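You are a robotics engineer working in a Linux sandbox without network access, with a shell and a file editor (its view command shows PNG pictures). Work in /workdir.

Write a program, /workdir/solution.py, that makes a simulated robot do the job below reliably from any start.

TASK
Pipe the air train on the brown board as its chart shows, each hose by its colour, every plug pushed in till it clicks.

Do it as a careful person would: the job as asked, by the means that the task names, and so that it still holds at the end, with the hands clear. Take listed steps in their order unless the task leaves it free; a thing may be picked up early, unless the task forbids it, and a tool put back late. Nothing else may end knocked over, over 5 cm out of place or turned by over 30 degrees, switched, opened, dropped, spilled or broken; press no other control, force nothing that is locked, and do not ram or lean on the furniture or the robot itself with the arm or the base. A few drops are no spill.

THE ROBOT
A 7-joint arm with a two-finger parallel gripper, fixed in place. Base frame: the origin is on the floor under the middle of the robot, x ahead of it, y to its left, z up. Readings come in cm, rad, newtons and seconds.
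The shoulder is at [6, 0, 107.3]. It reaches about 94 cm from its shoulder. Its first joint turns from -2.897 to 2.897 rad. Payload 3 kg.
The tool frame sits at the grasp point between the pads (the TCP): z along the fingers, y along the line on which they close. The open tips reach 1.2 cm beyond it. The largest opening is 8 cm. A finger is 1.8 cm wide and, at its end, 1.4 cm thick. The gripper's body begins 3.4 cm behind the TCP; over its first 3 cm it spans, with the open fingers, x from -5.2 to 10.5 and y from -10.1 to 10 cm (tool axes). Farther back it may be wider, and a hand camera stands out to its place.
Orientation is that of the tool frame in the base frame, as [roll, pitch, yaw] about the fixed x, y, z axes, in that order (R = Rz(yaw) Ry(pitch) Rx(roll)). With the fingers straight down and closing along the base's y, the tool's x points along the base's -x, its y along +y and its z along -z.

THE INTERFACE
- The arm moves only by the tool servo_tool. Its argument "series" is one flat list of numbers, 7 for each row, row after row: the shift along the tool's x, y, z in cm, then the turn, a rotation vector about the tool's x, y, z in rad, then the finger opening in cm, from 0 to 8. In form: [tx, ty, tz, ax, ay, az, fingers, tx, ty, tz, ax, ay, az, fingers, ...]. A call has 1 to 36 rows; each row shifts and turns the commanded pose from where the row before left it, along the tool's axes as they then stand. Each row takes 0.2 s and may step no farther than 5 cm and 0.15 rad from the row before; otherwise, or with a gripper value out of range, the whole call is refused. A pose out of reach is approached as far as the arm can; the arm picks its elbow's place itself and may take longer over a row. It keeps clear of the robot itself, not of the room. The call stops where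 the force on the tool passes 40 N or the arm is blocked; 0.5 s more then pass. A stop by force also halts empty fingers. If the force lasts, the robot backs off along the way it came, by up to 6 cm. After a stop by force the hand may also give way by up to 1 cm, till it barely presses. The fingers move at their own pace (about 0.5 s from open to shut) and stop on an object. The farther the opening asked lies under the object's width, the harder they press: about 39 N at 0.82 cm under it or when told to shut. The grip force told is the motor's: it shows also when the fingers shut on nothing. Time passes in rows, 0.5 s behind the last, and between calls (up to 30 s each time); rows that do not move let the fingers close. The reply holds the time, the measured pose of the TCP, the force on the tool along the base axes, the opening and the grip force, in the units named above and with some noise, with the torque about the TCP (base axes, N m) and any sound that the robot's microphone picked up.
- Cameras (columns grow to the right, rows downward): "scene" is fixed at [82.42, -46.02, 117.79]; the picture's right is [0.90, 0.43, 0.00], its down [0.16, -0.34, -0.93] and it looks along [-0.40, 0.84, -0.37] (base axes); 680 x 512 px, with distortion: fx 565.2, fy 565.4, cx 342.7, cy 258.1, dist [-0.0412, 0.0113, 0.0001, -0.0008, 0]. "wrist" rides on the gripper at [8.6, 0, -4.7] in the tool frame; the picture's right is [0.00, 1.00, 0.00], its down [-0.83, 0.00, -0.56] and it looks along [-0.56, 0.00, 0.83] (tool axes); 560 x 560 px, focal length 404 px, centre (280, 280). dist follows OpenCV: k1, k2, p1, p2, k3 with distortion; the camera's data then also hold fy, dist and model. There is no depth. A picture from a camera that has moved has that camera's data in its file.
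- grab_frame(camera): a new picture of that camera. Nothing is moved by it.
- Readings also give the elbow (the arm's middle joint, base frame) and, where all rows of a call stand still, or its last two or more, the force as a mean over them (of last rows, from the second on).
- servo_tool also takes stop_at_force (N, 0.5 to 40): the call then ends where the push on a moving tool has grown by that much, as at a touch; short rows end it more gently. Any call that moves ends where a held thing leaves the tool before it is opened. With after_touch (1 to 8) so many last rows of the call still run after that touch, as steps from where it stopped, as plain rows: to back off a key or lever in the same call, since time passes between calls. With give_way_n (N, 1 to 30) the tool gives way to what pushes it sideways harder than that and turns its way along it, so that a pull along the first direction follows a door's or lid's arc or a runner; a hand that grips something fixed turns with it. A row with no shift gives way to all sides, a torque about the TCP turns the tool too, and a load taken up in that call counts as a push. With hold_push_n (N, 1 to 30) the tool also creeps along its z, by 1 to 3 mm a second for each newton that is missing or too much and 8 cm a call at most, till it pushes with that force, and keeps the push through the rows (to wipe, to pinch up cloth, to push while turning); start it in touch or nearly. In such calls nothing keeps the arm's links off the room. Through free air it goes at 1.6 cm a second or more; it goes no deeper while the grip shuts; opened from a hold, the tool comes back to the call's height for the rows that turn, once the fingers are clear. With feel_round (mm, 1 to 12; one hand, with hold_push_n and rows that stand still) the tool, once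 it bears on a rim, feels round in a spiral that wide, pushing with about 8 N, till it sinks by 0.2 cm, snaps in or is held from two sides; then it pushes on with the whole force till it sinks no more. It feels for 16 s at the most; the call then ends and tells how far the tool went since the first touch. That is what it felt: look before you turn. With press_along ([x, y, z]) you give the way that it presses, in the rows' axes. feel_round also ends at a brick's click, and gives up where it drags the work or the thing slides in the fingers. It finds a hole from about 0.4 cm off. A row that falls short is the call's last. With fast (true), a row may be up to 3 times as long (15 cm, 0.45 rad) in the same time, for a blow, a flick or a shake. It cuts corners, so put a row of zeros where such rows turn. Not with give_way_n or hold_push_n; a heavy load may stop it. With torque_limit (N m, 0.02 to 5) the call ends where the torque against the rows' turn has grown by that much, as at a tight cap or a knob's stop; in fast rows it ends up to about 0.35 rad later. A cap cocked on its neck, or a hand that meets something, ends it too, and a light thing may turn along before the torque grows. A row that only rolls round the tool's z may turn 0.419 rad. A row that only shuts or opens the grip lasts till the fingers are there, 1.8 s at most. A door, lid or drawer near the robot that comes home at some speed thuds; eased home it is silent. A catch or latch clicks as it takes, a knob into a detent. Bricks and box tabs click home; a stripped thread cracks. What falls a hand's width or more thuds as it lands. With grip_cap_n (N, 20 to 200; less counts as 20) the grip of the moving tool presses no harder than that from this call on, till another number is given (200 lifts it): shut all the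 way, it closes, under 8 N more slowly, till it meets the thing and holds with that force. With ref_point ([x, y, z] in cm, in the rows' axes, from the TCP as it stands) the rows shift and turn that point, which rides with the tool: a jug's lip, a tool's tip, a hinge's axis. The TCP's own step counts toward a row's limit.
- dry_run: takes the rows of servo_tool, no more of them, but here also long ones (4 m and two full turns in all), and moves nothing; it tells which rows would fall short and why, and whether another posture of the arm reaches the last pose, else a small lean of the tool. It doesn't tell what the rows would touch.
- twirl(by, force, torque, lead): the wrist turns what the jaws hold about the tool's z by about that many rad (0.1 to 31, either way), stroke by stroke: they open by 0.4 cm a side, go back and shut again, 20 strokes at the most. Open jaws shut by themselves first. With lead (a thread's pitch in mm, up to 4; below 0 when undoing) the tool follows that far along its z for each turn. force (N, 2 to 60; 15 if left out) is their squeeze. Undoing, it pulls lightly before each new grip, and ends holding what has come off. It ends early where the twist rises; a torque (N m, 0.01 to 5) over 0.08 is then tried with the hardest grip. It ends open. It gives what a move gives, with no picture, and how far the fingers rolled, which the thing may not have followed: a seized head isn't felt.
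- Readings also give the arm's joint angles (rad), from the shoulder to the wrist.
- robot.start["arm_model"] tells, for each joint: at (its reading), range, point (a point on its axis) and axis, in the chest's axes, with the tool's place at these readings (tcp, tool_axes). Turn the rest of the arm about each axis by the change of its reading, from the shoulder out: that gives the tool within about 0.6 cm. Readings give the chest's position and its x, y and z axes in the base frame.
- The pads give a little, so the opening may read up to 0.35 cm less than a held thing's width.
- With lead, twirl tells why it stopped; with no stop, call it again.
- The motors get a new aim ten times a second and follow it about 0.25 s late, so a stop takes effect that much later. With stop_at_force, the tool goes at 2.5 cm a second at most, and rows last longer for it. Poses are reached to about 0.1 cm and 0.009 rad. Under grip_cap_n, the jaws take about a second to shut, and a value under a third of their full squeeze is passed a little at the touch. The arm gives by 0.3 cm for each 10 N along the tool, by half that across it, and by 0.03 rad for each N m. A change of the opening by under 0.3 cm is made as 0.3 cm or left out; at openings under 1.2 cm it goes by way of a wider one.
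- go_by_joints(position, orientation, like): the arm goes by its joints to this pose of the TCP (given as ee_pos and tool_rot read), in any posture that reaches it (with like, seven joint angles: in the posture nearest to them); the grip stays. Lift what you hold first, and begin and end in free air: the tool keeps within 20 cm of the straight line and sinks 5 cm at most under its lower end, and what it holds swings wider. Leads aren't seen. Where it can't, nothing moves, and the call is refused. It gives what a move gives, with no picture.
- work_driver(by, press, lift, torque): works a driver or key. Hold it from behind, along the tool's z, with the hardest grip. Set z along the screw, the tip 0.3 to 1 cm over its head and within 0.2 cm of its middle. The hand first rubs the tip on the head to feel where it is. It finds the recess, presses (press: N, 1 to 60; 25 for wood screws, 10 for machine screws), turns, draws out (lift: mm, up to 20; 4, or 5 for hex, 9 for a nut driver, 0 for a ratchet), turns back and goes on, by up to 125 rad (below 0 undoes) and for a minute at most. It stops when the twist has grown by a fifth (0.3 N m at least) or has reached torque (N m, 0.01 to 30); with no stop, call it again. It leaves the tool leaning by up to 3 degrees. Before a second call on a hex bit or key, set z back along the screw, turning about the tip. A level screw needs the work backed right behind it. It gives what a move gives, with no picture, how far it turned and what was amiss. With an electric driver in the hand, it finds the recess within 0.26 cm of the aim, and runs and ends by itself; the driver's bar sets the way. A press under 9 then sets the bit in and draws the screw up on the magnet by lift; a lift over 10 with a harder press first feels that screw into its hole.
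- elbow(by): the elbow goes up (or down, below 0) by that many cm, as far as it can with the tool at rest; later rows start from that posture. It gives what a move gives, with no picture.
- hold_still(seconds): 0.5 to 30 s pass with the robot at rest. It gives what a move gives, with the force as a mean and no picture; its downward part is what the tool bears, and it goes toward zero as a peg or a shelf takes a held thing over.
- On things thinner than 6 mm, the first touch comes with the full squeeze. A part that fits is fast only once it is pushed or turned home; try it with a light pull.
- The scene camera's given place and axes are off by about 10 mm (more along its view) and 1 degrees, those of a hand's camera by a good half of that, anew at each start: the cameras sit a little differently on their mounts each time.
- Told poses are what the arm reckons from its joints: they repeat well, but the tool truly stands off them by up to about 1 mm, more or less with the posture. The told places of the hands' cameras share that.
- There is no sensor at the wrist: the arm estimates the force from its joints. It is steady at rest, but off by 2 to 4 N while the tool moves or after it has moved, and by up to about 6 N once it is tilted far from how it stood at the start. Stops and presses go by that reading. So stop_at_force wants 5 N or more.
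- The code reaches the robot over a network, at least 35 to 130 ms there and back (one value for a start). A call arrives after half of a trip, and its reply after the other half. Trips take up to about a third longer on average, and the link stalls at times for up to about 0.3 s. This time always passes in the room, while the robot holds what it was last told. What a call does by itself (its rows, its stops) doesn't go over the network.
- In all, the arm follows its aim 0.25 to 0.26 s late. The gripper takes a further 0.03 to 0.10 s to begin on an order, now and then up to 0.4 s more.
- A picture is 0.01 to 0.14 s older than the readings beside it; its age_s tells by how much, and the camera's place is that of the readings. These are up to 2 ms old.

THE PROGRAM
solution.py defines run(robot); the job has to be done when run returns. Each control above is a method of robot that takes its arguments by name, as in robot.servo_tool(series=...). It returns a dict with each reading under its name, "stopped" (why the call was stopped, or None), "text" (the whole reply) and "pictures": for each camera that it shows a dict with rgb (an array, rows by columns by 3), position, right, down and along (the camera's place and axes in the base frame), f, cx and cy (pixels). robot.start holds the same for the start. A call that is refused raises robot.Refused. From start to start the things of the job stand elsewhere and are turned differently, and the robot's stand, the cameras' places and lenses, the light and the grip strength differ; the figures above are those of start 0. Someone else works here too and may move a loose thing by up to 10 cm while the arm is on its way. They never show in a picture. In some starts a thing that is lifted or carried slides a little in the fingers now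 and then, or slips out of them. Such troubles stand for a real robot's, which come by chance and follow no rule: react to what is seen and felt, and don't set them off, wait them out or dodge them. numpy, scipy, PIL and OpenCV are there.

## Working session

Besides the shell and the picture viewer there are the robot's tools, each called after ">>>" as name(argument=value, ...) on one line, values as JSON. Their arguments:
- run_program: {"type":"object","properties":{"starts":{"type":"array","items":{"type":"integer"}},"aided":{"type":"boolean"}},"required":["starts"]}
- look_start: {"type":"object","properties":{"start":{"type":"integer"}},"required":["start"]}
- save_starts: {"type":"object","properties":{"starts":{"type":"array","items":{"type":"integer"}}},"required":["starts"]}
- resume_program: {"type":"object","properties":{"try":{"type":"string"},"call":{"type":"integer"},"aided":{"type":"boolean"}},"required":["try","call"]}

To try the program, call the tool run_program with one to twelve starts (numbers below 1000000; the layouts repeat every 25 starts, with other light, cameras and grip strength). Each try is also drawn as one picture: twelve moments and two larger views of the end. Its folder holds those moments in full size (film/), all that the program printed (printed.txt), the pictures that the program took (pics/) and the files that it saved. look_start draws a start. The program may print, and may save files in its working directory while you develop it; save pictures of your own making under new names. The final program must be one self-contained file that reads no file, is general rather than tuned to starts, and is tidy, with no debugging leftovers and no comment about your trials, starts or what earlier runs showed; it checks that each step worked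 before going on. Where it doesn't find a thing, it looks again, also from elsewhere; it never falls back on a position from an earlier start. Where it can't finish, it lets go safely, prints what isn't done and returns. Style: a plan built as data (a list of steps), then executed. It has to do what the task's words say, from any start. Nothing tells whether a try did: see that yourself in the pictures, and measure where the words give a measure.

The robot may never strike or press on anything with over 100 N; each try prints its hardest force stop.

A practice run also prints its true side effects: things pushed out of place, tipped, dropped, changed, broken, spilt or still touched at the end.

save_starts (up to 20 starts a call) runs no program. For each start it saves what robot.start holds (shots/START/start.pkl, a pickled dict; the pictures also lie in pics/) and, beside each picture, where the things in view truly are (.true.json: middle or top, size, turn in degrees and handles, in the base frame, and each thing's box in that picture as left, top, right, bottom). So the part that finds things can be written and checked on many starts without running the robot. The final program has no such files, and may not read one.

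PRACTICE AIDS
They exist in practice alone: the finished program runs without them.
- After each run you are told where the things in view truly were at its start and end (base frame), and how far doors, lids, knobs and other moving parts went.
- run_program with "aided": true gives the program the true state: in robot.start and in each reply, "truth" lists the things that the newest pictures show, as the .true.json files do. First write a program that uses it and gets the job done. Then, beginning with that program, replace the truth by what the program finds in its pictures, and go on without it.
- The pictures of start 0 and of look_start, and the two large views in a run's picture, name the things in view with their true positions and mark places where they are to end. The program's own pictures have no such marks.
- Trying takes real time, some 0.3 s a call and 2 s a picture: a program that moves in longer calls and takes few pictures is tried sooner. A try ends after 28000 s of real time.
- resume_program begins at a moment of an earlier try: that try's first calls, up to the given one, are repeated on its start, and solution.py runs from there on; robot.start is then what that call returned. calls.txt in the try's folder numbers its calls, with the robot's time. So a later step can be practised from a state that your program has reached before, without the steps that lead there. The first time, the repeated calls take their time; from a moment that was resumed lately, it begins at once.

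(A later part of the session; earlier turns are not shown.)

```bash
cd /workdir; cat dev/src/a_base* dev/src/c_world* dev/src/d_view*
```

```text
"""Pipes the air train on the brown board: five hoses, each plug pushed in till it clicks.

Lengths are in cm, angles in rad. The board's frame has its origin on the table under FLOW IN:
s runs along the row of sockets to the right, d away from the robot, z up.
"""
import heapq
from collections import namedtuple
from contextlib import suppress
from functools import cached_property, lru_cache
from itertools import combinations, islice, permutations, product

import cv2
import numpy as np
from scipy.linalg import solveh_banded
from scipy.ndimage import map_coordinates
from scipy.optimize import least_squares
from scipy.spatial import cKDTree
from scipy.spatial.transform import Rotation as Rot

UP = np.array([0.0, 0.0, 1.0])
TABLE = 74.0
CAMERA_AT = np.array([8.6, 0.0, -4.7])
CAMERA_TILT = np.radians(34.2)

Pose = namedtuple("Pose", "p R")


class Trouble(Exception):
    """A step did not work; its text says what was seen or felt."""


class NoWay(Trouble):
    """The arm can't get to a pose; it has come to no harm."""


def unit(v):
    v = np.asarray(v, float)
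    return v / (np.linalg.norm(v, axis=-1, keepdims=True) + 1e-12)


def turn(rotvec):
    return Rot.from_rotvec(rotvec).as_matrix()


def frame(z, x):
    """Axes with the given z, and x as near to the given one as can be."""
    z = unit(z)
    x = unit(x - z * np.dot(x, z))
    return np.column_stack([x, np.cross(z, x), z])


def inverse(pose):
    return Pose(-pose.R.T @ pose.p, pose.R.T)


def compose(a, b):
    return Pose(a.p + a.R @ b.p, a.R @ b.R)


def raised(pose, height):
    return Pose(pose.p + height * UP, pose.R)


def between(a, b, shift, angle):
    """Poses from behind a up to b, in even steps no longer than shift and angle."""
    w = Rot.from_matrix(a.R.T @ b.R).as_rotvec()
    n = max(1, int(np.ceil(max(np.linalg.norm(b.p - a.p) / shift, np.linalg.norm(w) / angle))))
    return [Pose(a.p + (b.p - a.p) * k / n, a.R @ turn(w * k / n)) for k in range(1, n + 1)]


def look_pose(target, direction, distance, top):
    """Tool pose whose camera looks at target along direction, the picture's top toward top."""
    R = frame(direction, np.asarray(top, float)) @ turn([0, CAMERA_TILT, 0])
    return Pose(target - distance * unit(direction) - R @ CAMERA_AT, R)


# ---------------------------------------------------------------- the workplace, in the board's frame

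# Socket faces: place along the row, and height over the table.
SOCKETS = {name: np.array([s, 0.0, z]) for name, s, z in [
    ("FLOW IN", 0.0, 9.6), ("FLOW OUT", 3.8, 9.6), ("DRYER IN", 8.6, 11.1), ("DRYER OUT", 12.4, 11.1),
    ("TRAP IN", 17.2, 9.1), ("TRAP OUT", 21.0, 9.1), ("FOAM IN", 25.8, 11.1), ("FOAM OUT", 29.6, 11.1),
    ("METER IN", 36.3, 9.1)]}
PUMP_OUTLET = np.array([-9.0, -1.5, 6.5])

# Boxes as s, d and z ranges.
HEADS = [(s - 3.6, s + 3.6, -3.2, 1.65, z - 2.2, z)
         for s, z in [(1.9, 9.6), (10.5, 11.1), (19.1, 9.1), (27.7, 11.1), (36.3, 9.1)]]
OPAQUE = HEADS + [(32.9, 39.7, -3.2, 1.65, 0, 7), (-10.4, -3.5, -3.9, 2.9, 0, 6), (0.0, 3.8, -2.3, 1.5, 0, 7.4)]
COLUMNS = [(s - r * wide, s + r * wide, -0.7 - r * deep, -0.7 + r * deep, 0, top) for s in (10.5, 19.1, 27.7)
           for r, top in [(1.85, 9), (2.85, 1.9)] for wide, deep in [(1, 0.4), (0.75, 0.75), (0.4, 1)]]
BOARD = (-11.5, 41.0, -5.5, 4.5, 0, 1.2)
CHART_STAND = (-18.0, 46.0, 7.0, 35.0, 0, 27.0)
TABLE_TOP = (-42.0, 76.0, -20.5, 30.0, -5.0, 0.0)
WALL = (-99.0, -44.0, -150.0, 99.0, -74.0, 150.0)
# The table comes first.
SOLIDS = np.array([(-99, 150, -20.5, 99, -20, 0), BOARD, CHART_STAND, WALL, *OPAQUE, *COLUMNS], float)

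# A plug along its axis, from the tip: brass pin, eight-sided body, conical sleeve.
PIN_END, BODY_END, SLEEVE_END = 1.4, 3.75, 4.8
PIN_RADIUS, BODY_RADIUS, HOSE_RADIUS = 0.275, 0.775, 0.32
# A hose's length, and its bending stiffness over a plug's weight.
HOSE_LENGTH, HOSE_STIFFNESS = 37, 85.0
# With one plug upright, the hose stands as an arch, and its other plug hangs about this far aside and lower.
HANG_ASIDE, HANG_LOWER = 5.8, 6.5


class Plug(namedtuple("Plug", "tip axis")):
    """A plug's tip, and the way that it points."""

    def at(self, back):
        return self.tip - np.multiply.outer(back, self.axis)

    def moved(self, pose):
        return Plug(pose.p + pose.R @ self.tip, pose.R @ self.axis)


def heading(yaw):
    """The level direction that is turned left by yaw from straight away from the robot."""
    return np.array([-np.sin(yaw), np.cos(yaw), 0.0])


def gap(points, boxes):
    """Distance of each point from the nearest box; below zero inside one."""
    sides = np.reshape(boxes, (-1, 3, 2)).transpose(1, 2, 0)
    out = [np.maximum(low - x[..., None], x[..., None] - high)
           for x, (low, high) in zip(np.moveaxis(points, -1, 0), sides)]
    return (np.sqrt(sum(np.maximum(x, 0) ** 2 for x in out)) + np.minimum(np.max(out, 0), 0)).min(-1)


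def inland(points):
    """How far each point lies from the table's front and side edges."""
    s, d = points[..., 0], points[..., 1]
    return np.min([s - TABLE_TOP[0], TABLE_TOP[1] - s, d - TABLE_TOP[2]], 0)


def lattice(box, step):
    """Points that fill a box, no farther apart than step."""
    sides = [np.linspace(a, b, int(np.ceil((b - a) / step)) + 1) for a, b in np.reshape(box, (3, 2))]
    return np.stack(np.meshgrid(*sides, indexing="ij"), -1).reshape(-1, 3)


def arch(a, b):
    """Points along a hose that stands on two upright plugs."""
    rise, t = (HOSE_LENGTH - 0.6 * np.linalg.norm(b - a)) / 1.55 * UP, np.linspace(0, 1, 30)[:, None]
    return (1 - t) ** 3 * a + 3 * t * (1 - t) * ((1 - t) * a + t * b + rise) + t ** 3 * b


@lru_cache
def wires(boxes, step):
    """Points along the edges of the boxes."""
    points = [(lattice(box, step), np.reshape(box, (3, 2))) for box in boxes]
    return np.vstack([x[np.isclose(x[..., None], ends).any(2).sum(1) > 1] for x, ends in points])


def placed(points, p, R):
    """Points given in the tool's axes, for one pose or for many."""
    return np.asarray(p)[..., None, :] + points @ np.swapaxes(R, -1, -2)


def clearance(boxes, step, p, R, solids):
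    """How far boxes of the hand keep from the solids, with the tool at one place or several; 2 cm at the most."""
    points, sides = placed(wires(boxes, step), p, R).reshape(-1, 3), np.reshape(solids, (-1, 3, 2))
    sides = sides[((sides[..., 0] < points.max(0) + 2) & (sides[..., 1] > points.min(0) - 2)).all(1)]
    if not len(sides):
        return 2.0
    corners = sides[:, range(3), list(product((0, 1), repeat=3))].reshape(-1, 1, 3)
    return min(2.0, gap(points, sides).min(), gap((corners - p) @ R, boxes).min())


def finger_boxes(opening):
    """The two fingers in the tool's axes."""
    return tuple((-0.9, 0.9, *sorted([side * opening / 2, side * (opening / 2 + thick)]), z0, z1)
                 for side in (-1, 1) for thick, z0, z1 in [(1.4, -0.6, 1.2), (2.0, -1.5, -0.6), (2.55, -3.4, -1.5)])


# The gripper's body, the camera on its stalk, and the wrist.
PALM_BOXES = ((-2.0, 2.0, -10.1, 10.1, -7.0, -3.4), (-3.1, 3.1, -10.1, 10.1, -10.0, -7.0),
              (-5.2, -2.7, -1.6, 1.6, -8.3, -4.6), (3.0, 7.2, -1.0, 1.0, -9.5, -7.5),
              (7.2, 9.8, -1.5, 1.5, -7.8, -4.9), (9.8, 10.5, -1.5, 1.5, -7.5, -6.0))
WRIST_BOX = (-5.0, 5.0, -5.0, 5.0, -25.0, -10.0)


def hand_points(opening):
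    return wires((*finger_boxes(opening), *PALM_BOXES, WRIST_BOX), 2.6)


def lowest_tip(pose, opening):
    return placed(wires(finger_boxes(opening), 9), *pose)[:, 2].min()


# ---------------------------------------------------------------- pictures

# Hue and its leeway in degrees, least saturation, and the mix of R, G, B that is zero on grey.
PAINTS = {"red": (1, 9, 0.36, (1, -0.5, -0.5)), "yellow": (45, 12, 0.45, (0.5, 0.5, -1)),
          "green": (131, 20, 0.30, (-0.5, 1, -0.5)), "blue": (224, 10, 0.42, (-0.5, -0.5, 1)),
          "brass": (33, 9, 0.75, (0.5, 0.5, -1))}


def ramp(x, at, width):
    return np.clip((x - at) / width + 0.5, 0, 1)


def sample(image, uv):
    return map_coordinates(image, [uv[..., 1], uv[..., 0]], order=1, mode="nearest")


def white_of(rgb):
    """The colour that grey things have in this picture."""
    pixels = rgb[::4, ::4].reshape(-1, 3).astype(float)
    top = pixels.max(1)
    grey = pixels[(np.ptp(pixels, axis=1) < 0.25 * top) & (top > 60) & (top < 240)]
    return np.median(grey / grey.mean(1, keepdims=True), 0) * np.median(grey)


def told_pose(picture):
    axes = np.column_stack([picture[k] for k in ("right", "down", "along")])
    return Pose(np.array(picture["position"], float), Rot.from_matrix(axes).as_matrix())


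class View:
    """A picture of the hand camera, with the camera's true pose and the tool's."""

    def __init__(self, picture, camera, tool, opening):
        self.rgb, self.camera, self.tool, self.opening = picture["rgb"], camera, tool, opening
        self.focal, self.centre = picture["f"], np.array([picture["cx"], picture["cy"]]) - 0.5
        self._paint, self._chroma, self._thickness, self._foreign = {}, {}, {}, {}

    def project(self, points):
        """Pixels and depths."""
        local = (points - self.camera.p) @ self.camera.R
        depth = np.maximum(local[..., 2], 0.01)
        return self.centre + self.focal * local[..., :2] / depth[..., None], depth

    def rays(self, uv):
        return np.concatenate([(uv - self.centre) / self.focal, np.ones_like(uv[..., :1])], -1) @ self.camera.R.T

    @cached_property
    def balanced(self):
        """The picture with grey things at 1. What bright light has cut off from yellow and blue is made up for."""
        red, green, blue = cv2.split(self.rgb.astype(np.float32))
        red += ramp(red, 240, 20) * np.maximum(0, blue + (green - blue) / 0.72 - red)
        blue += ramp(blue, 245, 15) * np.clip(red + (green - red) / 0.3 - blue, 0, 60)
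        return cv2.GaussianBlur(cv2.merge([red, green, blue]), (0, 0), 0.7) / white_of(self.rgb).astype(np.float32)

    @cached_property
    def hsv(self):
        return cv2.split(cv2.cvtColor(self.balanced, cv2.COLOR_RGB2HSV))

    @cached_property
    def horizon(self):
        """For every fourth pixel, the depth at which a finger or a unit blocks the sight."""
        rows, columns = self.rgb.shape[:2]
        rays = self.rays(np.stack(np.meshgrid(np.arange(0, columns, 4), np.arange(0, rows, 4)), -1) + 1.5)
        nearest = np.full(rays.shape[:2], np.inf)
        for boxes, pose in [(OPAQUE, Pose(np.zeros(3), np.eye(3))), (finger_boxes(self.opening), self.tool)]:
            eye, slopes = (self.camera.p - pose.p) @ pose.R, 1 / (rays @ pose.R + 1e-9)
            for box in np.reshape(boxes, (-1, 3, 2)):
                a, b = (box[:, 0] - eye) * slopes, (box[:, 1] - eye) * slopes
                enter, leave = np.minimum(a, b).max(-1), np.maximum(a, b).min(-1)
                nearest = np.where((enter < leave) & (enter > 0), np.minimum(nearest, enter), nearest)
        return nearest

    def sight(self, points):
        """Pixels and depths of the points, and whether each is in plain view."""
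        uv, depth = self.project(points)
        inside = (uv > 1).all(-1) & (uv < np.array(self.rgb.shape[1::-1]) - 2).all(-1) & (depth > 2)
        cell = (uv * inside[..., None] / 4).astype(int)
        return uv, depth, inside & (depth < self.horizon[cell[..., 1], cell[..., 0]] + 0.5)

    def paint(self, colour):
        """How surely each pixel has that colour, from 0 to 1."""
        if colour not in self._paint:
            hue, saturation, value = self.hsv
            if colour == "black":
                self._paint[colour] = ramp(-value, -0.52, 0.16) * ramp(-saturation * value, -0.11, 0.06)
            else:
                middle, leeway, least, _ = PAINTS[colour]
                off = np.abs((hue - middle + 180) % 360 - 180)
                self._paint[colour] = ramp(-off, -leeway, 6) * ramp(saturation, least, 0.2) * ramp(value, 0.08, 0.06)
            if colour == "brass":
                self._paint[colour] = np.maximum(self._paint[colour], self.paint("yellow"))
        return self._paint[colour]

    def chroma(self, colour):
        """A picture that steps down evenly across the outline of a thing of that colour."""
        if colour not in self._chroma:
            mix = PAINTS[colour][3] if colour in PAINTS else (-0.25, -0.25, -0.25)
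            self._chroma[colour] = self.balanced @ np.array(mix, np.float32)
        return self._chroma[colour]

    def thickness(self, colour):
        """Each pixel's distance from the outline of that colour's patches; below zero outside them."""
        if colour not in self._thickness:
            mask = (self.paint(colour) > 0.4).astype(np.uint8)
            inside, outside = (cv2.distanceTransform(part, cv2.DIST_L2, 5) for part in (mask, 1 - mask))
            self._thickness[colour] = inside - np.minimum(outside, 999) + 1 - mask
        return self._thickness[colour]

    def foreign(self, colour):
        """How surely a hose of another colour covers each pixel."""
        if colour not in self._foreign:
            others = [self.paint(other) for other in [*PAINTS, "black"] if other not in (colour, "brass")]
            self._foreign[colour] = cv2.dilate(np.max(others, axis=0), np.ones((3, 3)))
        return self._foreign[colour]


# ---------------------------------------------------------------- finding the board

def ring_centre(blue, outline):
    """The middle of the ring with that rough outline, if it lies round a dark hole on a white face; else None."""
    centre, (a, b), slant = cv2.fitEllipse(outline)
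    if min(a, b) <= 0.3 * max(a, b) or abs(cv2.contourArea(outline) / (np.pi * a * b / 4) - 1) > 0.12:
        return None
    angles, radii = np.linspace(0, 2 * np.pi, 48, endpoint=False), np.linspace(0, 1.5, 61)
    spokes = np.c_[a / 2 * np.cos(angles), b / 2 * np.sin(angles)] @ turn(UP * np.radians(slant))[:2, :2].T
    light = sample(blue, centre + spokes[:, None] * radii[:, None])
    profile = np.median(light, 0)
    ring = 30 + profile[30:42].argmin()
    white, brass = profile[54:58].mean(), profile[ring]
    half = (white + brass) / 2
    step = ring + np.argmax(light[:, ring:] > half, axis=1)
    k = np.flatnonzero(step > ring)
    if profile[:8].mean() > 0.65 * white or white < 1.25 * brass or len(k) < 44:
        return None
    before, after = light[k, step[k] - 1], light[k, step[k]]
    rim = centre + spokes[k] * (radii[step[k] - 1] + 0.025 * (half - before) / (after - before))[:, None]
    return np.array(cv2.fitEllipse(rim.astype(np.float32))[0])


def find_rings(view):
    """Pixel centres of the sockets' brass rings. The softer the picture, the paler they are."""
    red, green, blue = cv2.split(view.balanced)
    warmth, centres = (red - blue) / (red + blue + 0.14) * (red + green + blue > 0.84), []
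    for least in (0.2, 0.16, 0.125, 0.095, 0.07):
        outlines, family = cv2.findContours((warmth > least).astype(np.uint8), cv2.RETR_CCOMP, cv2.CHAIN_APPROX_NONE)
        for outline, (_, _, child, parent) in zip(outlines, family[0] if outlines else []):
            centre = ring_centre(blue, outline) if parent < 0 <= child and 20 < len(outline) < 300 else None
            if centre is not None and all(np.linalg.norm(centre - other) > 5 for other in centres):
                centres.append(centre)
    return np.reshape(centres, (-1, 2))


def guess_board(view, shoulder):
    """The board's pose from one picture of most of its sockets, or None."""
    row, rings = np.array(list(SOCKETS.values())), find_rings(view)
    if len(rings) < 6:
        return None
    rays, eye = view.rays(rings), view.camera.p
    spots = eye[:2] + rays[:, None, :2] * ((TABLE + row[:, 2] - eye[2]) / rays[:, None, 2])[..., None]
    best, pose = 5.5, None
    for (i, j), (a, b) in product(permutations(range(len(rings)), 2), combinations(range(len(row)), 2)):
        along = (spots[j, b] - spots[i, a]) / (row[b, 0] - row[a, 0])
        scale, first = np.linalg.norm(along), spots[i, a] - along * row[a, 0]
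        if abs(scale - 1) > 0.07 or (first - shoulder[:2]) @ [-along[1], along[0]] < 0:
            continue
        misses = np.linalg.norm(spots - (first + row[:, :1] * along), axis=2).min(1)
        votes = np.exp(-(misses / 0.3) ** 2).sum()
        if votes > best:
            middle = row[:, 0].mean() * (along - unit(along))
            best, pose = votes, Pose(np.r_[first + middle, TABLE], frame(UP, np.r_[along, 0]))
    return pose


def match_rings(view, leeway):
    """The sockets that the view shows, and the pixel of each."""
    row, rings = np.array(list(SOCKETS.values())), find_rings(view)
    misses = np.linalg.norm(np.cross(row - view.camera.p, unit(view.rays(rings))[:, None]), axis=2)
    near = misses.min(1) < leeway
    return row[misses.argmin(1)[near]], rings[near]


def calibrate(views):
    """Corrections to the camera's mount and to the board's pose, from the sockets in several views."""
    seen = [(view, *match_rings(view, 1.8)) for view in views]

    def misses(x):
        out = [x[:3] / 0.6 * 0.3, x[3:6] / 0.012 * 0.3, x[8:9] / 0.5 * 0.3]
        for view, sockets, pixels in seen:
            camera = compose(view.camera, Pose(x[:3], turn(x[3:6])))
            local = (sockets @ turn(UP * x[9]).T + x[6:9] - camera.p) @ camera.R
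            out.append((view.centre + view.focal * local[:, :2] / local[:, 2:] - pixels).ravel())
        return np.concatenate(out)

    fit = least_squares(misses, np.zeros(10), loss="soft_l1", f_scale=0.5)
    if sum(len(pixels) for _, _, pixels in seen) < 25 or np.median(np.abs(fit.fun)) > 1.5:
        raise Trouble("the sockets in the pictures don't agree")
    return Pose(fit.x[:3], turn(fit.x[3:6])), Pose(fit.x[6:9], turn(UP * fit.x[9]))
```

```bash
cd /workdir; cat dev/src/e_plugs*
```

```text
# ---------------------------------------------------------------- finding plugs and hoses

def stencil(backs, sides):
    return np.array([(back, side) for back in backs for side in sides], float)


# Spots on and round a plug's picture (back from the tip, sideways), and what they should show.
ROUND_PIN = np.r_[stencil([0.3, 0.8], [-0.6, 0.6]), stencil([-0.55], [-0.2, 0.2])]
LOOKS = [("brass", True, 0.2, stencil([0.2, 0.6, 1.0], [0])),
         ("own", False, 0.1, ROUND_PIN),
         ("either", False, 0.05, ROUND_PIN),
         ("own", True, 0.35, stencil([1.7, 2.3, 2.9, 3.5], [-0.52, 0, 0.52])),
         ("own", False, 0.15, np.r_[stencil([1.9, 2.6, 3.3], [-1.1, 1.1]), stencil([4.35, 5.0], [-0.8, 0.8])]),
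         ("own", True, 0.15, stencil([4.2, 4.8, 5.5, 6.2], [0]))]


def sphere(count):
    z = np.linspace(-1, 1, count + 2)[1:-1]
    angle = np.arange(count) * np.pi * (3 - np.sqrt(5))
    return np.c_[np.sqrt(1 - z * z) * np.cos(angle), np.sqrt(1 - z * z) * np.sin(angle), z]


def likeness(views, colour, tips, axes):
    """How much each of these places looks like a plug of that colour, from 0 to 1."""
    tips, axes = np.atleast_2d(tips, axes)
    total = np.zeros(len(tips))
    for kind, present, weight, spots in LOOKS:
        agree, seen = np.full(len(tips), 0.05), np.full(len(tips), 0.1)
        for view in views:
            sideways = unit(np.cross(axes, tips - view.camera.p))
            uv, _, clear = view.sight(tips[:, None] - spots[:, :1] * axes[:, None] + spots[:, 1:] * sideways[:, None])
            wanted = {"brass": ["brass"], "own": [colour], "either": ["brass", colour]}[kind]
            shown = np.max([sample(view.paint(c), uv) for c in wanted], axis=0)
            agree += (clear * (shown if present else 1 - shown)).mean(1)
            seen += clear.mean(1)
        total += weight * np.log(0.05 + 0.95 * agree / seen)
    return np.exp(total)


def carve(views, colour, box, least, step=0.35):
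    """Points of the box at which all views that see them show the colour, and how thick it is there."""
    points = lattice(box, step)
    thick, seen = np.zeros((2, len(points)))
    for view in views:
        uv, depth, clear = view.sight(points)
        here = sample(view.thickness(colour), uv) * depth / view.focal
        keep = ~clear | (here > least)
        points, thick, seen = points[keep], (thick + clear * np.minimum(here, 0.8))[keep], (seen + clear)[keep]
    keep = (seen >= min(2, len(views))) & (gap(points, OPAQUE) > 0)
    return points[keep], (thick / np.maximum(seen, 1))[keep]


def peaks(points, values, apart, most):
    """The points of highest value that lie no closer together than apart."""
    points, out = points[np.argsort(-values)], []
    while len(points) and len(out) < most:
        out.append(points[0])
        points = points[np.linalg.norm(points - points[0], axis=1) > apart]
    return np.reshape(out, (-1, 3))


def outline(plug, view):
    """Points on the plug's outline in this view, their outward directions, and which are brass."""
    sideways = unit(np.cross(plug.axis, plug.at(2.4) - view.camera.p))
    nearer = np.cross(plug.axis, sideways)
    rows = []
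    for side in (-1, 1):
        rows += [(back, side * PIN_RADIUS, 0, side, True) for back in np.linspace(0.25, 1.0, 5)]
        rows += [(back, side * BODY_RADIUS, 0, side, False) for back in np.linspace(1.6, 3.5, 11)]
        rows += [(back, side * (0.505 - 0.125 * (back - BODY_END)), 0, side, False) for back in (4.1, 4.3, 4.5)]
        rows += [(0, side * w, 0.2, 0, True) for w in (0.03, 0.08, 0.13)]
        rows += [(PIN_END, side * w, 0.72, 0, False) for w in (0.42, 0.5, 0.58)]
    back, lateral, rim, side, brass = np.array(rows).T
    facing = np.sign((view.camera.p - plug.at(back)) @ plug.axis)
    bulge = -facing * np.sqrt(np.maximum(rim ** 2 - lateral ** 2, 0))
    points = plug.at(back) + lateral[:, None] * sideways + bulge[:, None] * nearer
    return points, side[:, None] * sideways + (side == 0)[:, None] * plug.axis, brass > 0


def edges_near(plug, view, colour, reach):
    """Where the picture's edges lie next to the plug's outline: pixels, normals and their weights."""
    points, outward, brass = outline(plug, view)
    uv, depth, clear = view.sight(points)
    normals = unit(view.project(points + 0.1 * outward)[0] - uv)
    span = max(2.0, reach * view.focal / depth.mean())
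    offsets = np.arange(-span - 1, span + 1.1, 0.5)
    lines = uv[:, None] + normals[:, None] * offsets[:, None]
    level = np.where(brass[:, None], sample(view.chroma("brass"), lines), sample(view.chroma(colour), lines))
    inside = np.where(brass, sample(view.paint("brass"), uv - normals * min(span, 4)),
                      sample(view.paint(colour), uv - normals * min(span, 4)))
    fall = level[:, :-2] - level[:, 2:]
    k, line = 1 + fall[:, 1:-1].argmax(1), np.arange(len(uv))
    before, top, after = fall[line, k - 1], fall[line, k], fall[line, k + 1]
    shift = offsets[k + 1] + 0.25 * np.clip((before - after) / np.minimum(before - 2 * top + after, -1e-6), -1, 1)
    weight = clear * (top >= np.maximum(before, after)) * ramp(top, 0.035, 0.05) * (0.4 + 0.6 * inside)
    return uv + normals * shift[:, None], normals, weight


def fit_plug(views, colour, plug):
    """The plug moved till its outline lies on the edges in the views."""
    for reach in (0.3, 0.2, 0.1, 0.05):
        edges = [edges_near(plug, view, colour, reach) for view in views]
        start, across = plug, frame(plug.axis, np.roll(plug.axis, 1) * [1, -1, 1] + 0.01)[:, :2]

        def shifted(x):
            axis = unit(start.axis + across @ x[3:])
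            return Plug(start.at(2.4) + x[:3] + 2.4 * axis, axis)

        def misses(x):
            moved = shifted(x)
            return np.concatenate([weight * ((view.project(outline(moved, view)[0])[0] - uv) * normals).sum(1)
                                   for view, (uv, normals, weight) in zip(views, edges)] + [x * 1.5])

        plug = shifted(least_squares(misses, np.zeros(5), loss="cauchy", f_scale=0.5 + 3 * reach, max_nfev=8).x)
    return plug


def rim(back, left, right, *radii):
    """Spots on a round edge: back from the tip, sideways, and toward the camera with the plug's face shown or not."""
    sides = np.linspace(left, right, 5)
    return np.column_stack([np.full(5, back), sides, *(np.sign(r) * np.sqrt(r * r - sides ** 2) for r in radii)])


# The edges of a plug in the fingers, each with its weight: those across it, and those along it.
RIMS = [(1.5, rim(0.04, -0.13, 0.13, -0.2, 0.2)), (1.5, rim(PIN_END, -0.18, 0.18, PIN_RADIUS, 0.72)),
        (1.0, rim(3.72, -0.25, 0.25, 0.74, 0.74)),
        *((weight, rim(back, 0.35 * side, 0.6 * side, shown, abs(shown))) for side in (-1, 1)
          for weight, back, shown in [(1.0, 1.42, -0.72), (0.8, 1.43, 0.72), (0.7, 3.72, 0.74)])]
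FLANKS = [(0.55, np.linspace([back, side * r, 0, 0], [back + 0.5, side * (r - taper), 0, 0], 5)) for side in (-1, 1)
          for back, r, taper in [(0.15, PIN_RADIUS, 0), (0.7, PIN_RADIUS, 0), (1.7, 0.745, 0), (4.1, 0.47, 0.06)]]


def sharpness(view, blur, tips, axes):
    """How sharply the picture shows the edges of an upright plug at each of these places, on a log scale."""
    image = cv2.GaussianBlur(view.rgb.astype(np.float32), (0, 0), blur) / white_of(view.rgb).astype(np.float32)
    toward = view.camera.p - tips + PIN_END * axes
    sideways, shown = unit(np.cross(axes, toward)), (toward * axes).sum(1) > 0
    spans, total = np.stack([-axes, sideways, np.cross(sideways, axes)], 1), 0.0
    for edges, slope in zip([RIMS, FLANKS], np.gradient(np.log(image + 0.06), axis=(0, 1))):
        for weight, spots in edges:
            points = tips[:, None] + np.where(shown[:, None, None], spots[:, :3], spots[:, [0, 1, 3]]) @ spans
            step = cv2.remap(slope, view.project(points)[0].astype(np.float32), None, cv2.INTER_LINEAR).mean(1)
            total += weight * np.log1p(np.linalg.norm(step, axis=1) * blur / 0.024)
    return total


def fit_held(view, expected):
    """The plug between the fingers, which may have slid and turned there; and how sharply it shows."""
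    ray, random = unit(expected.at(2.4) - view.camera.p), np.random.default_rng(0)
    across = frame(expected.axis, ray).T[:2]

    def changed(x):
        axes = unit(expected.axis + x[:, 3:] @ across)
        return expected.at(2.4) + x[:, :3] @ [ray, across[1], expected.axis] + 2.4 * axes, axes

    tries = random.normal(0, [0.35, 0.08, 0.6, 0.15, 0.04], (4000, 5)) * random.choice([0.4, 1, 1.5], (4000, 1))
    for scale in 0.7 ** np.arange(9):
        sharp = sharpness(view, max(0.8, 2 * scale), *changed(tries))
        score = sharp - 0.2 * np.log1p((tries / [0.15, 0.12, 0.2, 0.05, 0.03]) ** 2).sum(1)
        best = tries[np.argsort(-score)[:max(5, int(60 * scale))]]
        steps = scale * random.normal(0, [0.2, 0.05, 0.06, 0.07, 0.025], (1200, 5))
        tries = np.vstack([best, random.choice(best, 1200) + steps])
    return Plug(*(x[0] for x in changed(best))), sharp.max()


def best_near(views, colour, plug, spread):
    """The most plug-like place round the given one, by a random search that narrows."""
    random = np.random.default_rng(0)
    middle, axis = plug.at(2.4), plug.axis
    for scale in spread * 0.65 ** np.arange(5):
        axes = np.vstack([axis, unit(axis + random.normal(0, 0.4 * scale, (120, 3)))])
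        middles = np.vstack([middle, middle + random.normal(0, scale, (120, 3))])
        top = np.argsort(-likeness(views, colour, middles + 2.4 * axes, axes))[:6]
        middle, axis = middles[top].mean(0), unit(axes[top].mean(0))
    return Plug(middle + 2.4 * axis, axis)


def last_look(views, view, colour, plug):
    """The plug as one more view shows it, or None if it is gone. One that hangs may have swung aside."""
    if likeness([view], colour, *plug) > 0.55:
        return fit_plug(views + [view], colour, best_near(views + [view], colour, plug, 0.25))
    tips = plug.tip + np.outer(np.linspace(-1.2, 1.2, 25), unit(np.cross(plug.axis, plug.tip - view.camera.p)))
    scores = likeness([view], colour, tips, np.tile(plug.axis, (25, 1)))
    return Plug(tips[scores.argmax()], plug.axis) if plug.axis[2] < -0.7 and scores.max() > 0.55 else None


def find_plugs(views, colour, box):
    """The plugs of that colour that lie or hang in the box, the clearest first."""
    points, thick = carve(views, colour, box, 0.3)
    for view in views:
        uv, depth, clear = view.sight(points)
        to_brass = cv2.distanceTransform((view.paint("brass") < 0.5).astype(np.uint8), cv2.DIST_L2, 3)
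        thick = thick - 0.2 * (clear & (sample(to_brass, uv) * depth / view.focal > 2.2))
    axes = np.repeat(sphere(150)[:120], 3, axis=0)
    guesses = []
    for middle in peaks(points, thick, 0.9, 40):
        tips = middle + np.tile([2.0, 2.6, 3.2], 120)[:, None] * axes
        score = likeness(views, colour, tips, axes)
        guesses.append((score.max(), Plug(tips[score.argmax()], axes[score.argmax()])))
    found = []
    for score, plug in sorted(guesses, key=lambda g: -g[0])[:10]:
        if score > 0.4 and all(np.linalg.norm(plug.at(2.6) - other.at(2.6)) > 1.1 for _, other in found):
            plug = fit_plug(views, colour, best_near(views, colour, plug, 0.4))
            found.append((likeness(views, colour, *plug)[0], plug))
    plugs = []
    for score, plug in sorted(found, key=lambda f: -f[0]):
        if score > 0.68 and all(np.linalg.norm(plug.at(2.6) - other.at(2.6)) > 1.35 for other in plugs):
            plugs.append(plug)
    return plugs


def misfit(views, colour, points):
    """How badly each point fits the middle line of a hose of that colour, from 0 to 1."""
    total, seen = np.full(points.shape[:-1], 0.14), np.full(points.shape[:-1], 0.3)
    for view in views:
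        uv, depth, clear = view.sight(points)
        thick = (sample(view.thickness(colour), uv) - 0.5) * depth / view.focal
        off = np.maximum(np.maximum(HOSE_RADIUS - thick, thick - 0.9), 0)
        weight = clear * (1 - 0.8 * sample(view.foreign(colour), uv))
        total += weight * off ** 2 / (off ** 2 + 0.3 ** 2)
        seen += weight
    return total / seen


BENDS = np.array([(size * np.cos(angle), size * np.sin(angle))
                  for size, count in [(0, 1), (0.1, 6), (0.22, 10), (0.38, 14), (0.58, 18)]
                  for angle in np.linspace(0, 2 * np.pi, count, endpoint=False)])


def trace(views, colour, start, direction):
    """The hose's middle line from start on, a point for each cm, by a search that keeps its best tries."""
    lines = start + lattice((-0.15, 0.15) * 3, 0.15)[:, None]
    ways, costs = np.tile(direction, (len(lines), 1)), np.zeros(len(lines))
    least, best = 0.0, start[None]
    while lines.shape[1] <= HOSE_LENGTH and costs.min() < least + 4:
        across = unit(np.cross(ways, [0.01, 0.02, 1.0]))
        onward = unit(ways[:, None] + BENDS @ np.stack([across, np.cross(ways, across)], 1))
        points = lines[:, -1:] + onward
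        sunk = np.maximum(0.25 - gap(points, OPAQUE + [BOARD, TABLE_TOP]), 0)
        total = costs[:, None] + misfit(views, colour, points) + misfit(views, colour, points - onward / 2) - 0.9
        total += 0.9 * (BENDS ** 2).sum(1) + 3 * sunk + 0.03 * np.clip(points[..., 2], 0, 1.2)
        i, j = np.unravel_index(np.argsort(total, axis=None)[:1500], total.shape)
        unlike = np.sort(np.unique(np.round(np.c_[points[i, j], onward[i, j]] / 0.2), axis=0, return_index=True)[1])
        i, j = i[unlike[:120]], j[unlike[:120]]
        lines, ways, costs = np.concatenate([lines[i], points[i, j][:, None]], 1), onward[i, j], total[i, j]
        if costs[0] < least:
            least, best = costs[0], lines[0]
    return best


class End(namedtuple("End", "plug line")):
    """A loose plug (None where it doesn't show), and the hose's middle line from there on."""

    @property
    def balls(self):
        """Points along plug and hose, each with its radius."""
        rows = [(*point, HOSE_RADIUS) for point in self.line]
        for back, radius in [(0.3, 0.3), (1.9, 0.75), (2.6, 0.75), (3.3, 0.75), (4.2, 0.45)] if self.plug else []:
            rows.append((*self.plug.at(back), radius))
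        return np.array(rows)

    def without_stretch(self, balls, middle):
        """The balls that aren't on this plug or hose within 5 cm either way from that point of it."""
        spine = np.vstack([self.plug.at(np.arange(5.0)), self.line]) if self.plug else self.line
        k = np.linalg.norm(spine - middle, axis=1).argmin()
        spine = spine[max(0, k - 5):k + 6]
        return balls[cKDTree(np.linspace(spine[:-1], spine[1:], 5).reshape(-1, 3)).query(balls[:, :3])[0] > 0.5]

    @property
    def turns(self):
        """How far the lying hose has turned to the right of its plug, at each cm."""
        steps = np.vstack([-self.plug.axis, np.diff(self.line, axis=0)])
        bearings = np.unwrap(np.arctan2(steps[:, 1], steps[:, 0]))
        return bearings[0] - bearings[1:]

    @property
    def side(self):
        """1 if the hose bends to the right from here on, -1 if to the left."""
        return np.copysign(1, self.turns[:27][-1]) if self.plug else 1.0

    @property
    def hang(self):
        """If this lying plug were held upright, where the other one would hang: to the right, ahead and up.

        The hose tends to the shape in which it lies, and the other plug's weight bends it.
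        """
        rest = leans = self.turns
        if len(rest) < HOSE_LENGTH - 2 or self.line[:, 2].min() < -2:
            return np.array([self.side * HANG_ASIDE, 0, -HANG_LOWER])
        lengths = np.r_[np.ones(len(rest) - 1), 2.4]
        for _ in range(100):
            moments = np.cumsum((lengths * np.sin(leans))[::-1])[::-1]
            leans = 0.7 * leans + 0.3 * (rest + np.cumsum(moments) / HOSE_STIFFNESS)
        hang = np.array([0.88 * lengths @ np.sin(leans), 0, lengths @ np.cos(leans) + 0.3])
        return np.clip(hang, (-8.5, 0, -12), (8.5, 0, -4))

    def moved(self, pose):
        return End(self.plug and self.plug.moved(pose), pose.p + self.line @ pose.R.T)


def apart_from_units(points):
    """Whether the points keep from the parts on the board, which have the hoses' colours too."""
    return gap(points, OPAQUE + COLUMNS + [BOARD, CHART_STAND]) > 1.5


def find_line(views, colour, box):
    """The longest stretch of a hose of that colour that shows in the box."""
    points, _ = carve(views, colour, box, 0.12, 0.4)
    points = points[apart_from_units(points)]
    if colour == "black":
        points = points[(inland(points) > 2) & (np.linalg.norm(points - PUMP_OUTLET, axis=1) < HOSE_LENGTH - 5)]
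    ways, lines = sphere(200), [points[:0]]
    for seed in peaks(points, -misfit(views, colour, points), 5.0, 3):
        way = ways[misfit(views, colour, seed + np.multiply.outer([-2, -1, 1, 2], ways)).sum(0).argmin()]
        lines.append(np.vstack([trace(views, colour, seed, -way)[::-1], trace(views, colour, seed, way)[1:]]))
    return max(lines, key=lambda line: (misfit(views, colour, line) < 0.3).sum())


def find_ends(views, colour, box, solids, most):
    """The loose ends of that colour's hose in the box."""
    ends = []
    for plug in find_plugs(views, colour, box):
        if len(ends) == most or gap(plug.at(2.6), solids) < 0.2 or plug.axis[2] > 0.7:
            continue
        if colour == "black" and not apart_from_units(plug.at(2.6)):
            continue
        if ends:
            apart = np.linalg.norm(ends[0].line - plug.at(SLEEVE_END), axis=1)
            if apart[-3:].min() > 2 if len(apart) > HOSE_LENGTH - 2 else apart.min() < 1:
                continue
        line = trace(views, colour, plug.at(SLEEVE_END), -plug.axis)
        ends += [End(plug, line)] if len(line) > 8 else []
    return ends


def hidden_by(views, colour, ends):
    """About how many cm of a hose the one of that colour covers in the views."""
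    points, hidden, seen = ends[0].line, 0.0, 0.1
    for view in views:
        uv, _, clear = view.sight(points)
        hidden, seen = hidden + clear * sample(view.paint(colour), uv), seen + clear
    return (hidden / seen).sum()
```

```bash
cd /workdir; cat dev/src/f_arm* dev/src/g_grasp*
```

```text
# ---------------------------------------------------------------- moving

SAME = Pose(np.zeros(3), np.eye(3))
# The forearm as balls: how far back from the wrist, how far out along the wrist's axis, and the radius.
FOREARM = np.array([(0, 0, 5.5), (0, 7.5, 5.7), (9, 9, 3.7), (16, 7, 3.7), (22, 0, 6.5), (30, 0, 6.5)])

# A joint path, how far the arm keeps from everything along it, and its cost.
Route = namedtuple("Route", "Q room cost")


def rest_of(keys, here):
    """Of the key poses between the first and the last, those that still lie ahead."""
    apart = [np.linalg.norm(np.linspace(a.p, b.p, 9) - here.p, axis=1).min() for a, b in zip(keys, keys[1:])]
    return keys[1 + np.argmin(apart):-1]


class Arm:
    """The robot, with all poses in one working frame: first its base's, then the board's."""

    def __init__(self, robot):
        self.robot, self.reading = robot, robot.start
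        self.mount, self.camera_offsets = SAME, []
        self.opening = 8.0
        self.arches, self.sounds = {}, ""
        self.work_in(SAME)

    def work_in(self, origin):
        self.origin, self.kinematics = origin, Kinematics(self.robot.start, origin)
        self.solids = np.array([(-150, 150, -150, 150, 0, TABLE + 12)]) if origin is SAME else SOLIDS

    @property
    def pose(self):
        told = Pose(np.array(self.reading["ee_pos"]), Rot.from_euler("xyz", self.reading["tool_rot"]).as_matrix())
        return compose(inverse(self.origin), told)

    @property
    def joints(self):
        return np.array(self.reading["joint angles"])

    @property
    def width(self):
        return self.reading["opening"]

    def order(self, control, **arguments):
        """Calls one of the robot's controls, and keeps its readings and what was heard."""
        self.reading = getattr(self.robot, control)(**arguments)
        self.sounds += "".join(line for line in self.reading["text"].splitlines() if line.startswith("heard"))

    def servo(self, rows, **options):
        """Runs rows of shifts and turns; true if nothing stopped them."""
        for first in range(0, len(rows), 36):
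            series = [float(x) for row in rows[first:first + 36] for x in (*row, self.opening)]
            self.order("servo_tool", series=series, **options)
            if self.reading["stopped"]:
                return False
        return True

    def line(self, poses, step=2.0, **options):
        """Moves the tool straight from pose to pose; true if nothing stopped it."""
        rows, at = [], self.pose
        for goal in poses:
            for pose in between(at, goal, step, 0.1):
                shift = compose(inverse(at), pose)
                rows.append([*shift.p, *Rot.from_matrix(shift.R).as_rotvec()])
                at = pose
        return self.servo(rows, **options)

    def grip(self, opening):
        if opening != self.opening:
            self.opening = opening
            self.servo([np.zeros(6)])

    def view(self):
        self.order("hold_still", seconds=0.6)
        picture = self.robot.grab_frame(camera="wrist")["pictures"]["wrist"]
        told = compose(inverse(self.origin), told_pose(picture))
        self.camera_offsets.append(compose(inverse(told), self.pose))
        offset = Pose(np.median([x.p for x in self.camera_offsets], 0),
                      Rot.from_matrix([x.R for x in self.camera_offsets]).mean().as_matrix())
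        return View(picture, compose(told, self.mount), compose(told, offset), self.width)

    def arch_boxes(self, but=None, height=99):
        """Boxes round the hoses that stand up from the board, up to that height."""
        return [np.c_[np.r_[line.min(0)[:2] - 1.5, 0], np.minimum(line.max(0) + 1.5, [99, 99, height])].ravel()
                for colour, line in self.arches.items() if colour != but]

    def link_room(self, Q, boxes):
        """For each posture, how far wrist and elbow keep from the workplace, and the forearm from these boxes too."""
        p, R, P, A = self.kinematics.forward(Q)
        wrist = p[:, None] - np.array([[13.5], [22]]) * R[:, None, :, 2]
        forearm = P[:, 5:6] - FOREARM[:, :1] * A[:, 4:5] + FOREARM[:, 1:2] * A[:, 5:6]
        return np.c_[gap(wrist, self.solids) - 5.5, gap(P[:, 3], self.solids) - 8.5,
                     gap(forearm, np.vstack([self.solids, *boxes])) - FOREARM[:, 2]].min(1)

    def path_room(self, Q, hand, boxes):
        """For each posture, how far arm and hand keep from the workplace and these boxes; None if not far enough.

        Near its ends, a path may be as tight as they are.
        """
        p, R, _, _ = self.kinematics.forward(Q)
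        room = np.minimum(gap(placed(hand, p, R), np.vstack([self.solids, *boxes])).min(1), self.link_room(Q, boxes))
        along = np.r_[0, np.cumsum(np.linalg.norm(np.diff(p, axis=0), axis=1))]
        needed = np.minimum(room[0] + 0.1 * along, room[-1] + 0.1 * (along[-1] - along)) - 0.3
        return room if (room >= np.minimum(needed, 1.2)).all() else None

    def is_free(self, q):
        """Whether a posture keeps clear of the joints' stops, the workplace and the plugs that stand in it."""
        return self.kinematics.margin(q) > 0.12 and self.link_room(q, self.arch_boxes(height=16)) > 0.5

    def postures(self, pose):
        return list(filter(self.is_free, self.kinematics.postures(pose))) if self.kinematics.may_reach(pose) else []

    def entries(self, before, pose):
        """Free postures at the first pose from which the tool can go straight on to the second."""
        found = [self.kinematics.nudged(q, before) for q in self.postures(pose)]
        return [q for q in found if self.is_free(q) and np.linalg.norm(self.kinematics.forward(q)[0] - before.p) < 0.1]

    def paths(self, first, keys, lasts, steady):
        """Joint paths through the key poses, the cheapest first: each with its cost and how far the tool turns off."""
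        poses = [pose for a, b in zip(keys, keys[1:]) for pose in between(a, b, 4.0, 0.2)]
        found = []
        for last in lasts:
            count = max(1, int(np.abs(last - first).max() / 0.25 / len(poses)))
            fine = [x for a, b in zip([keys[0]] + poses, poses) for x in between(a, b, 4.0 / count, 0.2 / count)]
            Q, cost = self.kinematics.follow(fine, first, last, steady)
            off = Rot.from_matrix(self.kinematics.forward(Q)[1] @ np.array([x.R.T for x in fine]))
            found.append((np.vstack([first, Q]), cost, off.magnitude().max()))
        return sorted(found, key=lambda path: path[1])

    def route(self, first, ways, lasts, load=(), hose=None):
        """The first way of key poses on which the arm is clear of all but the hose that it holds, or None.

        A held hose is kept steady if it can be, and never twisted if its other end is fast.
        Where no way is clear, the arm may brush the standing hoses.
        """
        hand, brushing = np.vstack([hand_points(1.5 if hose else self.opening), *load]), None
        for rank, (steady, keys) in enumerate(product([True, False] if hose else [False], ways)):
            for Q, cost, off in self.paths(first, keys, lasts, steady):
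                if cost > 400 or np.abs(np.diff(Q, axis=0)).max() > 1.2 or (hose in self.arches and off > 1.2):
                    continue
                if (room := self.path_room(Q, hand, self.arch_boxes(hose))) is not None:
                    return Route(Q, room, cost + 15 * rank)
                if not brushing and (room := self.path_room(Q, hand, self.arch_boxes(hose, 15))) is not None:
                    brushing = Route(Q, room, cost + 200)
        return brushing

    def entries_for(self, grasp, ways, hose, load=()):
        """Postures before a grasp from which the hose can be carried on by one of the ways, the best first."""
        lasts = self.postures(ways[0][-1])[:4]
        routes = [(q, self.route(self.kinematics.nudged(q, ways[0][0]), ways, lasts, load, hose))
                  for q in self.entries(grasp.before, grasp.pose)[:6 * bool(lasts)]]
        return [q for q, _ in sorted((x for x in routes if x[1]), key=lambda x: x[1].cost)]

    def detours(self, goal):
        """Ways to the goal: straight, then ever farther round by the front and over the top."""
        yield []
        if self.solids is SOLIDS:
            for front, height in [(-13, 14), (-17, 22), (99, 24), (-22, 34), (99, 44)]:
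                yield [Pose(np.array([p[0], min(p[1], front), max(p[2], height)]), R) for p, R in (self.pose, goal)]

    def travel(self, goal, ways=None, postures=None, load=(), hose=None):
        """Goes to the goal by the joints, through the poses of one of the ways."""
        lasts = (postures or self.postures(goal))[:8]
        for _ in range(7):
            keyed = [[self.pose, *way, goal] for way in ways or self.detours(goal)]
            if not (route := self.route(self.joints, keyed, lasts, load, hose)):
                break
            if self._follow(route.Q, goal, np.clip(route.room - 0.8, 0.4, 2.0 if hose else 4.0)):
                return
            ways = ways and [rest_of(keys, self.pose) for keys in keyed]
        raise NoWay("the arm finds no clear way to its next pose")

    def _follow(self, Q, goal, leeway):
        """Runs a joint path in a few straight pieces that stray no more than leeway; false if the arm left it."""
        p, R, _, _ = self.kinematics.forward(Q)
        poses = [*map(Pose, p[:-1], R[:-1]), goal]
        corners = np.array([[0, -10, -4], [0, 10, -4], [10, 0, -5], [0, 0, 2.0]])
        planned, i = placed(corners, p, R), 0
        while i < len(Q) - 1:
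            j = i + 1
            while j + 1 < len(Q) and np.abs(Q[j + 1] - Q[i]).max() < 1.3:
                straight = placed(corners, *self.kinematics.forward(np.linspace(Q[i], Q[j + 1], j + 2 - i))[:2])
                if (np.linalg.norm(straight - planned[i:j + 2], axis=2).max(1) > leeway[i:j + 2]).any():
                    break
                j += 1
            # With the upper arm upright, the robot may settle in quite another posture.
            while i + 1 < j < len(Q) - 1 and abs(Q[j, 1]) < 0.06:
                j -= 1
            while j > i and not self._go(poses[j], Q[j]):
                j = (i + j) // 2
            if j == i:
                j += 1
                self.line([poses[j]], step=1.5, stop_at_force=15)
            if self.reading["stopped"]:
                raise Trouble(f"a move ended early ({self.reading['stopped']})")
            if np.abs(self.joints - Q[j]).max() > 0.6 or np.linalg.norm(self.pose.p - poses[j].p) > 1:
                return False
            i = j
        return True

    def _go(self, pose, posture):
        """One move by the joints; false if the robot refuses it."""
        p, R = compose(self.origin, pose)
        with suppress(self.robot.Refused):
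            self.order("go_by_joints", position=p.tolist(), orientation=Rot.from_matrix(R).as_euler("xyz").tolist(),
                       like=posture.tolist())
            return True
        return False


# ---------------------------------------------------------------- grasps

# A plug is gripped slantwise, so that the same grip serves on the table and over a socket.
GRIP_BACK, GRIP_DEPTH, SLANT = 3.35, 0.85, np.radians(45)
HELD = Plug(np.array([GRIP_BACK - GRIP_DEPTH, 0, GRIP_BACK + GRIP_DEPTH]) / np.sqrt(2), unit([1, 0, 1]))
SLOTS = [(left[1] + right[0]) / 2 for left, right in zip(HEADS, HEADS[1:])]


class Grasp(namedtuple("Grasp", "pose way opening")):
    """Where the hand shuts, along which way it comes, and how far it is open till then."""

    @property
    def approach(self):
        """From the side, the hand comes in on a slight downward slope."""
        return unit(self.way + 0.6 * self.pose.R[:, 2] * (self.way[2] > -0.5))

    @property
    def before(self):
        return Pose(self.pose.p - 6 * self.approach, self.pose.R)

    def room(self, solids):
        """How far the hand keeps from the solids while it comes in; the fingertips may skim the table."""
        p, R = self.pose.p - np.multiply.outer([0, 1.5, 3, 6], self.approach), self.pose.R
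        if lowest_tip(self.pose, self.opening) < 0.03:
            return -1.0
        fingers = clearance(finger_boxes(self.opening), 0.5, p[:3], R, solids[1:])
        return min(fingers + 0.1, clearance(PALM_BOXES, 1.2, p, R, solids))

    def clutter(self, balls, palm=0.1):
        """How deep, in all, the fingers would dig into these balls or pinch them; the palm counts less."""
        local = (balls[:, :3] - self.pose.p + np.multiply.outer([0, 1, 2, 4], self.approach)[:, None]) @ self.pose.R
        jaws = [(-0.9, 0.9, -self.opening / 2, self.opening / 2, -3.4, 1.2), *finger_boxes(self.opening)]
        return sum(weight * np.maximum(balls[:, 3] + 0.1 - gap(local, boxes).min(0), 0).sum()
                   for boxes, weight in [(jaws, 1.0), (PALM_BOXES, palm)])

    def hose_room(self, line):
        """How far the gripper's body keeps from the hose along that line."""
        fine = np.linspace(line[:-1], line[1:], 4)
        return gap((fine - self.pose.p) @ self.pose.R, PALM_BOXES).min() - HOSE_RADIUS

    def resembles(self, other, angle=0.2):
        shift = compose(inverse(self.pose), other.pose)
        return np.linalg.norm(shift.p) < 1.0 and Rot.from_matrix(shift.R).magnitude() < angle


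def grasp_at(point, axis, way, slant, depth, opening, camera=1):
    """The hand comes along way, leans by slant toward axis, and closes across both."""
    way = unit(way - axis * (way @ axis))
    R = frame(np.sin(slant) * axis + np.cos(slant) * way, camera * (np.cos(slant) * axis - np.sin(slant) * way))
    pose = Pose(point - depth * way, R)
    return Grasp(raised(pose, np.clip(0.06 - lowest_tip(pose, opening), 0, 0.3)), way, opening)


def plug_grasp(plug, way, slant=SLANT, opening=3.4):
    return grasp_at(plug.at(GRIP_BACK), plug.axis, way, slant, GRIP_DEPTH, opening)


def skewed(plug, way, degrees):
    """The plug as jaws that are turned about way will straighten it."""
    axis = turn(way * np.radians(degrees)) @ plug.axis
    return Plug(plug.at(GRIP_BACK) + GRIP_BACK * axis, axis)


def ways_onto(axis):
    """Directions from which a hand might come onto something with this axis, each with a cost."""
    usual = -UP if abs(axis[2]) < 0.75 else heading(0)
    usual = unit(usual - axis * (usual @ axis))
    return [(turn(axis * np.radians(roll)) @ usual, abs(roll) / 20)
            for roll in (0, 6, -6, 12, -12, 20, -20, 30, -30, 40, -40, 55, -55, 70, -70, 90, -90)]


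def upright(held, yaw, tip):
    """The tool pose that holds the plug tip down at that place, the hand facing along the heading."""
    R = frame(-UP, -heading(yaw)) @ frame(held.axis, np.array([1.0, 0, -1])).T
    return Pose(tip - R @ held.tip, R)


def carry_ways(grasp, plug, goal, high=False):
    """Lists of key poses that take a grasped plug upright and to the goal: before the units, then high over them."""
    hangs = plug.axis[2] < -0.7
    # A plug that hangs lower than the units' heads may be caught under one.
    out = -4 * grasp.way if not hangs else 2 * UP if plug.at(2.4)[2] > 9.5 else 0.7 * UP - 2 * grasp.way
    first = Pose(grasp.pose.p + out, grasp.pose.R)
    facing = grasp.way if hangs else -plug.axis
    R = upright(plug.moved(inverse(grasp.pose)), np.arctan2(-facing[0], facing[1]), UP).R
    s, d, z = first.p
    before_board, ways = np.clip(s, BOARD[0] - 12, BOARD[1] + 12), []
    for front, higher in [] if high else [(-8.5, 0), (-11.5, 0), (-14.5, 0), (-14.5, 6)][1 - hangs:]:
        height = max(goal.p[2], z) + higher
        place = np.array([s, np.clip(d, -14.5, front) if s == before_board or d < front else d, height])
        ways.append([first, *[Pose(np.r_[place[:2], z], first.R)] * int(hangs), Pose(place, R),
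                     *[Pose(np.array([before_board, front, height]), R)] * int(s != before_board),
                     Pose(np.array([goal.p[0], min(goal.p[1], front), height]), goal.R), goal])
    for front, higher in [(-9, 7), (-13, 9), (-16, 15)][not high:]:
        height = max(goal.p[2], z) + higher
        ways.append([first, *(Pose(np.array([s, x, height]), first.R) for x in (d, min(d, front))),
                     Pose(np.array([goal.p[0], front, height]), goal.R), goal])
    return ways


def hanging_place(socket, yaw, hang):
    """Where the other plug's middle comes to hang, if the hand seats one with that heading."""
    return SOCKETS[socket] + UP + turn(0.85 * yaw * UP) @ hang


def hanging_cost(socket, other, yaw, hang):
    """How awkward it is to leave the hose's other end hanging there: best free and high before the units."""
    s, d, z = hanging_place(socket, yaw, hang)
    here, onward = SOCKETS[socket][0], np.sign(SOCKETS[other][0] - SOCKETS[socket][0])
    cost = 0.4 * max(0.0, (here - s) * onward) + 0.8 * np.clip(5.6 - z, -0.5, 2.5)
    cost += 2.2 * max(0.0, 3.2 - np.hypot(*hang[:2])) ** 2
    if s < HEADS[-1][1] + 1:
        left, right = sorted([s, here + 0.8 * (s - here)])
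        slot = any(left - 1 < x < right + 1 for x in SLOTS) or s < HEADS[0][0]
        return cost + max(0.0, d + 5.0) * (2.5 if slot else 1.2)
    return cost + 0.6 * max(0.0, d + 3.0)


def lies_flat(ends):
    """Whether the hose lies on the table, as far as it isn't held up by an end that is fast."""
    line = ends[0].line[:20]
    on_table = all(end.line[:, 2].min() > -1 for end in ends)
    return bool(on_table and line[:, 2].max() < 3.2 and gap(line, BOARD).min() > 0.1)


def sliding(pivot, angle, shift):
    """The level motion that turns by angle about pivot, then shifts."""
    spin = turn(UP * angle)
    return Pose(pivot + shift - spin @ pivot, spin)
```

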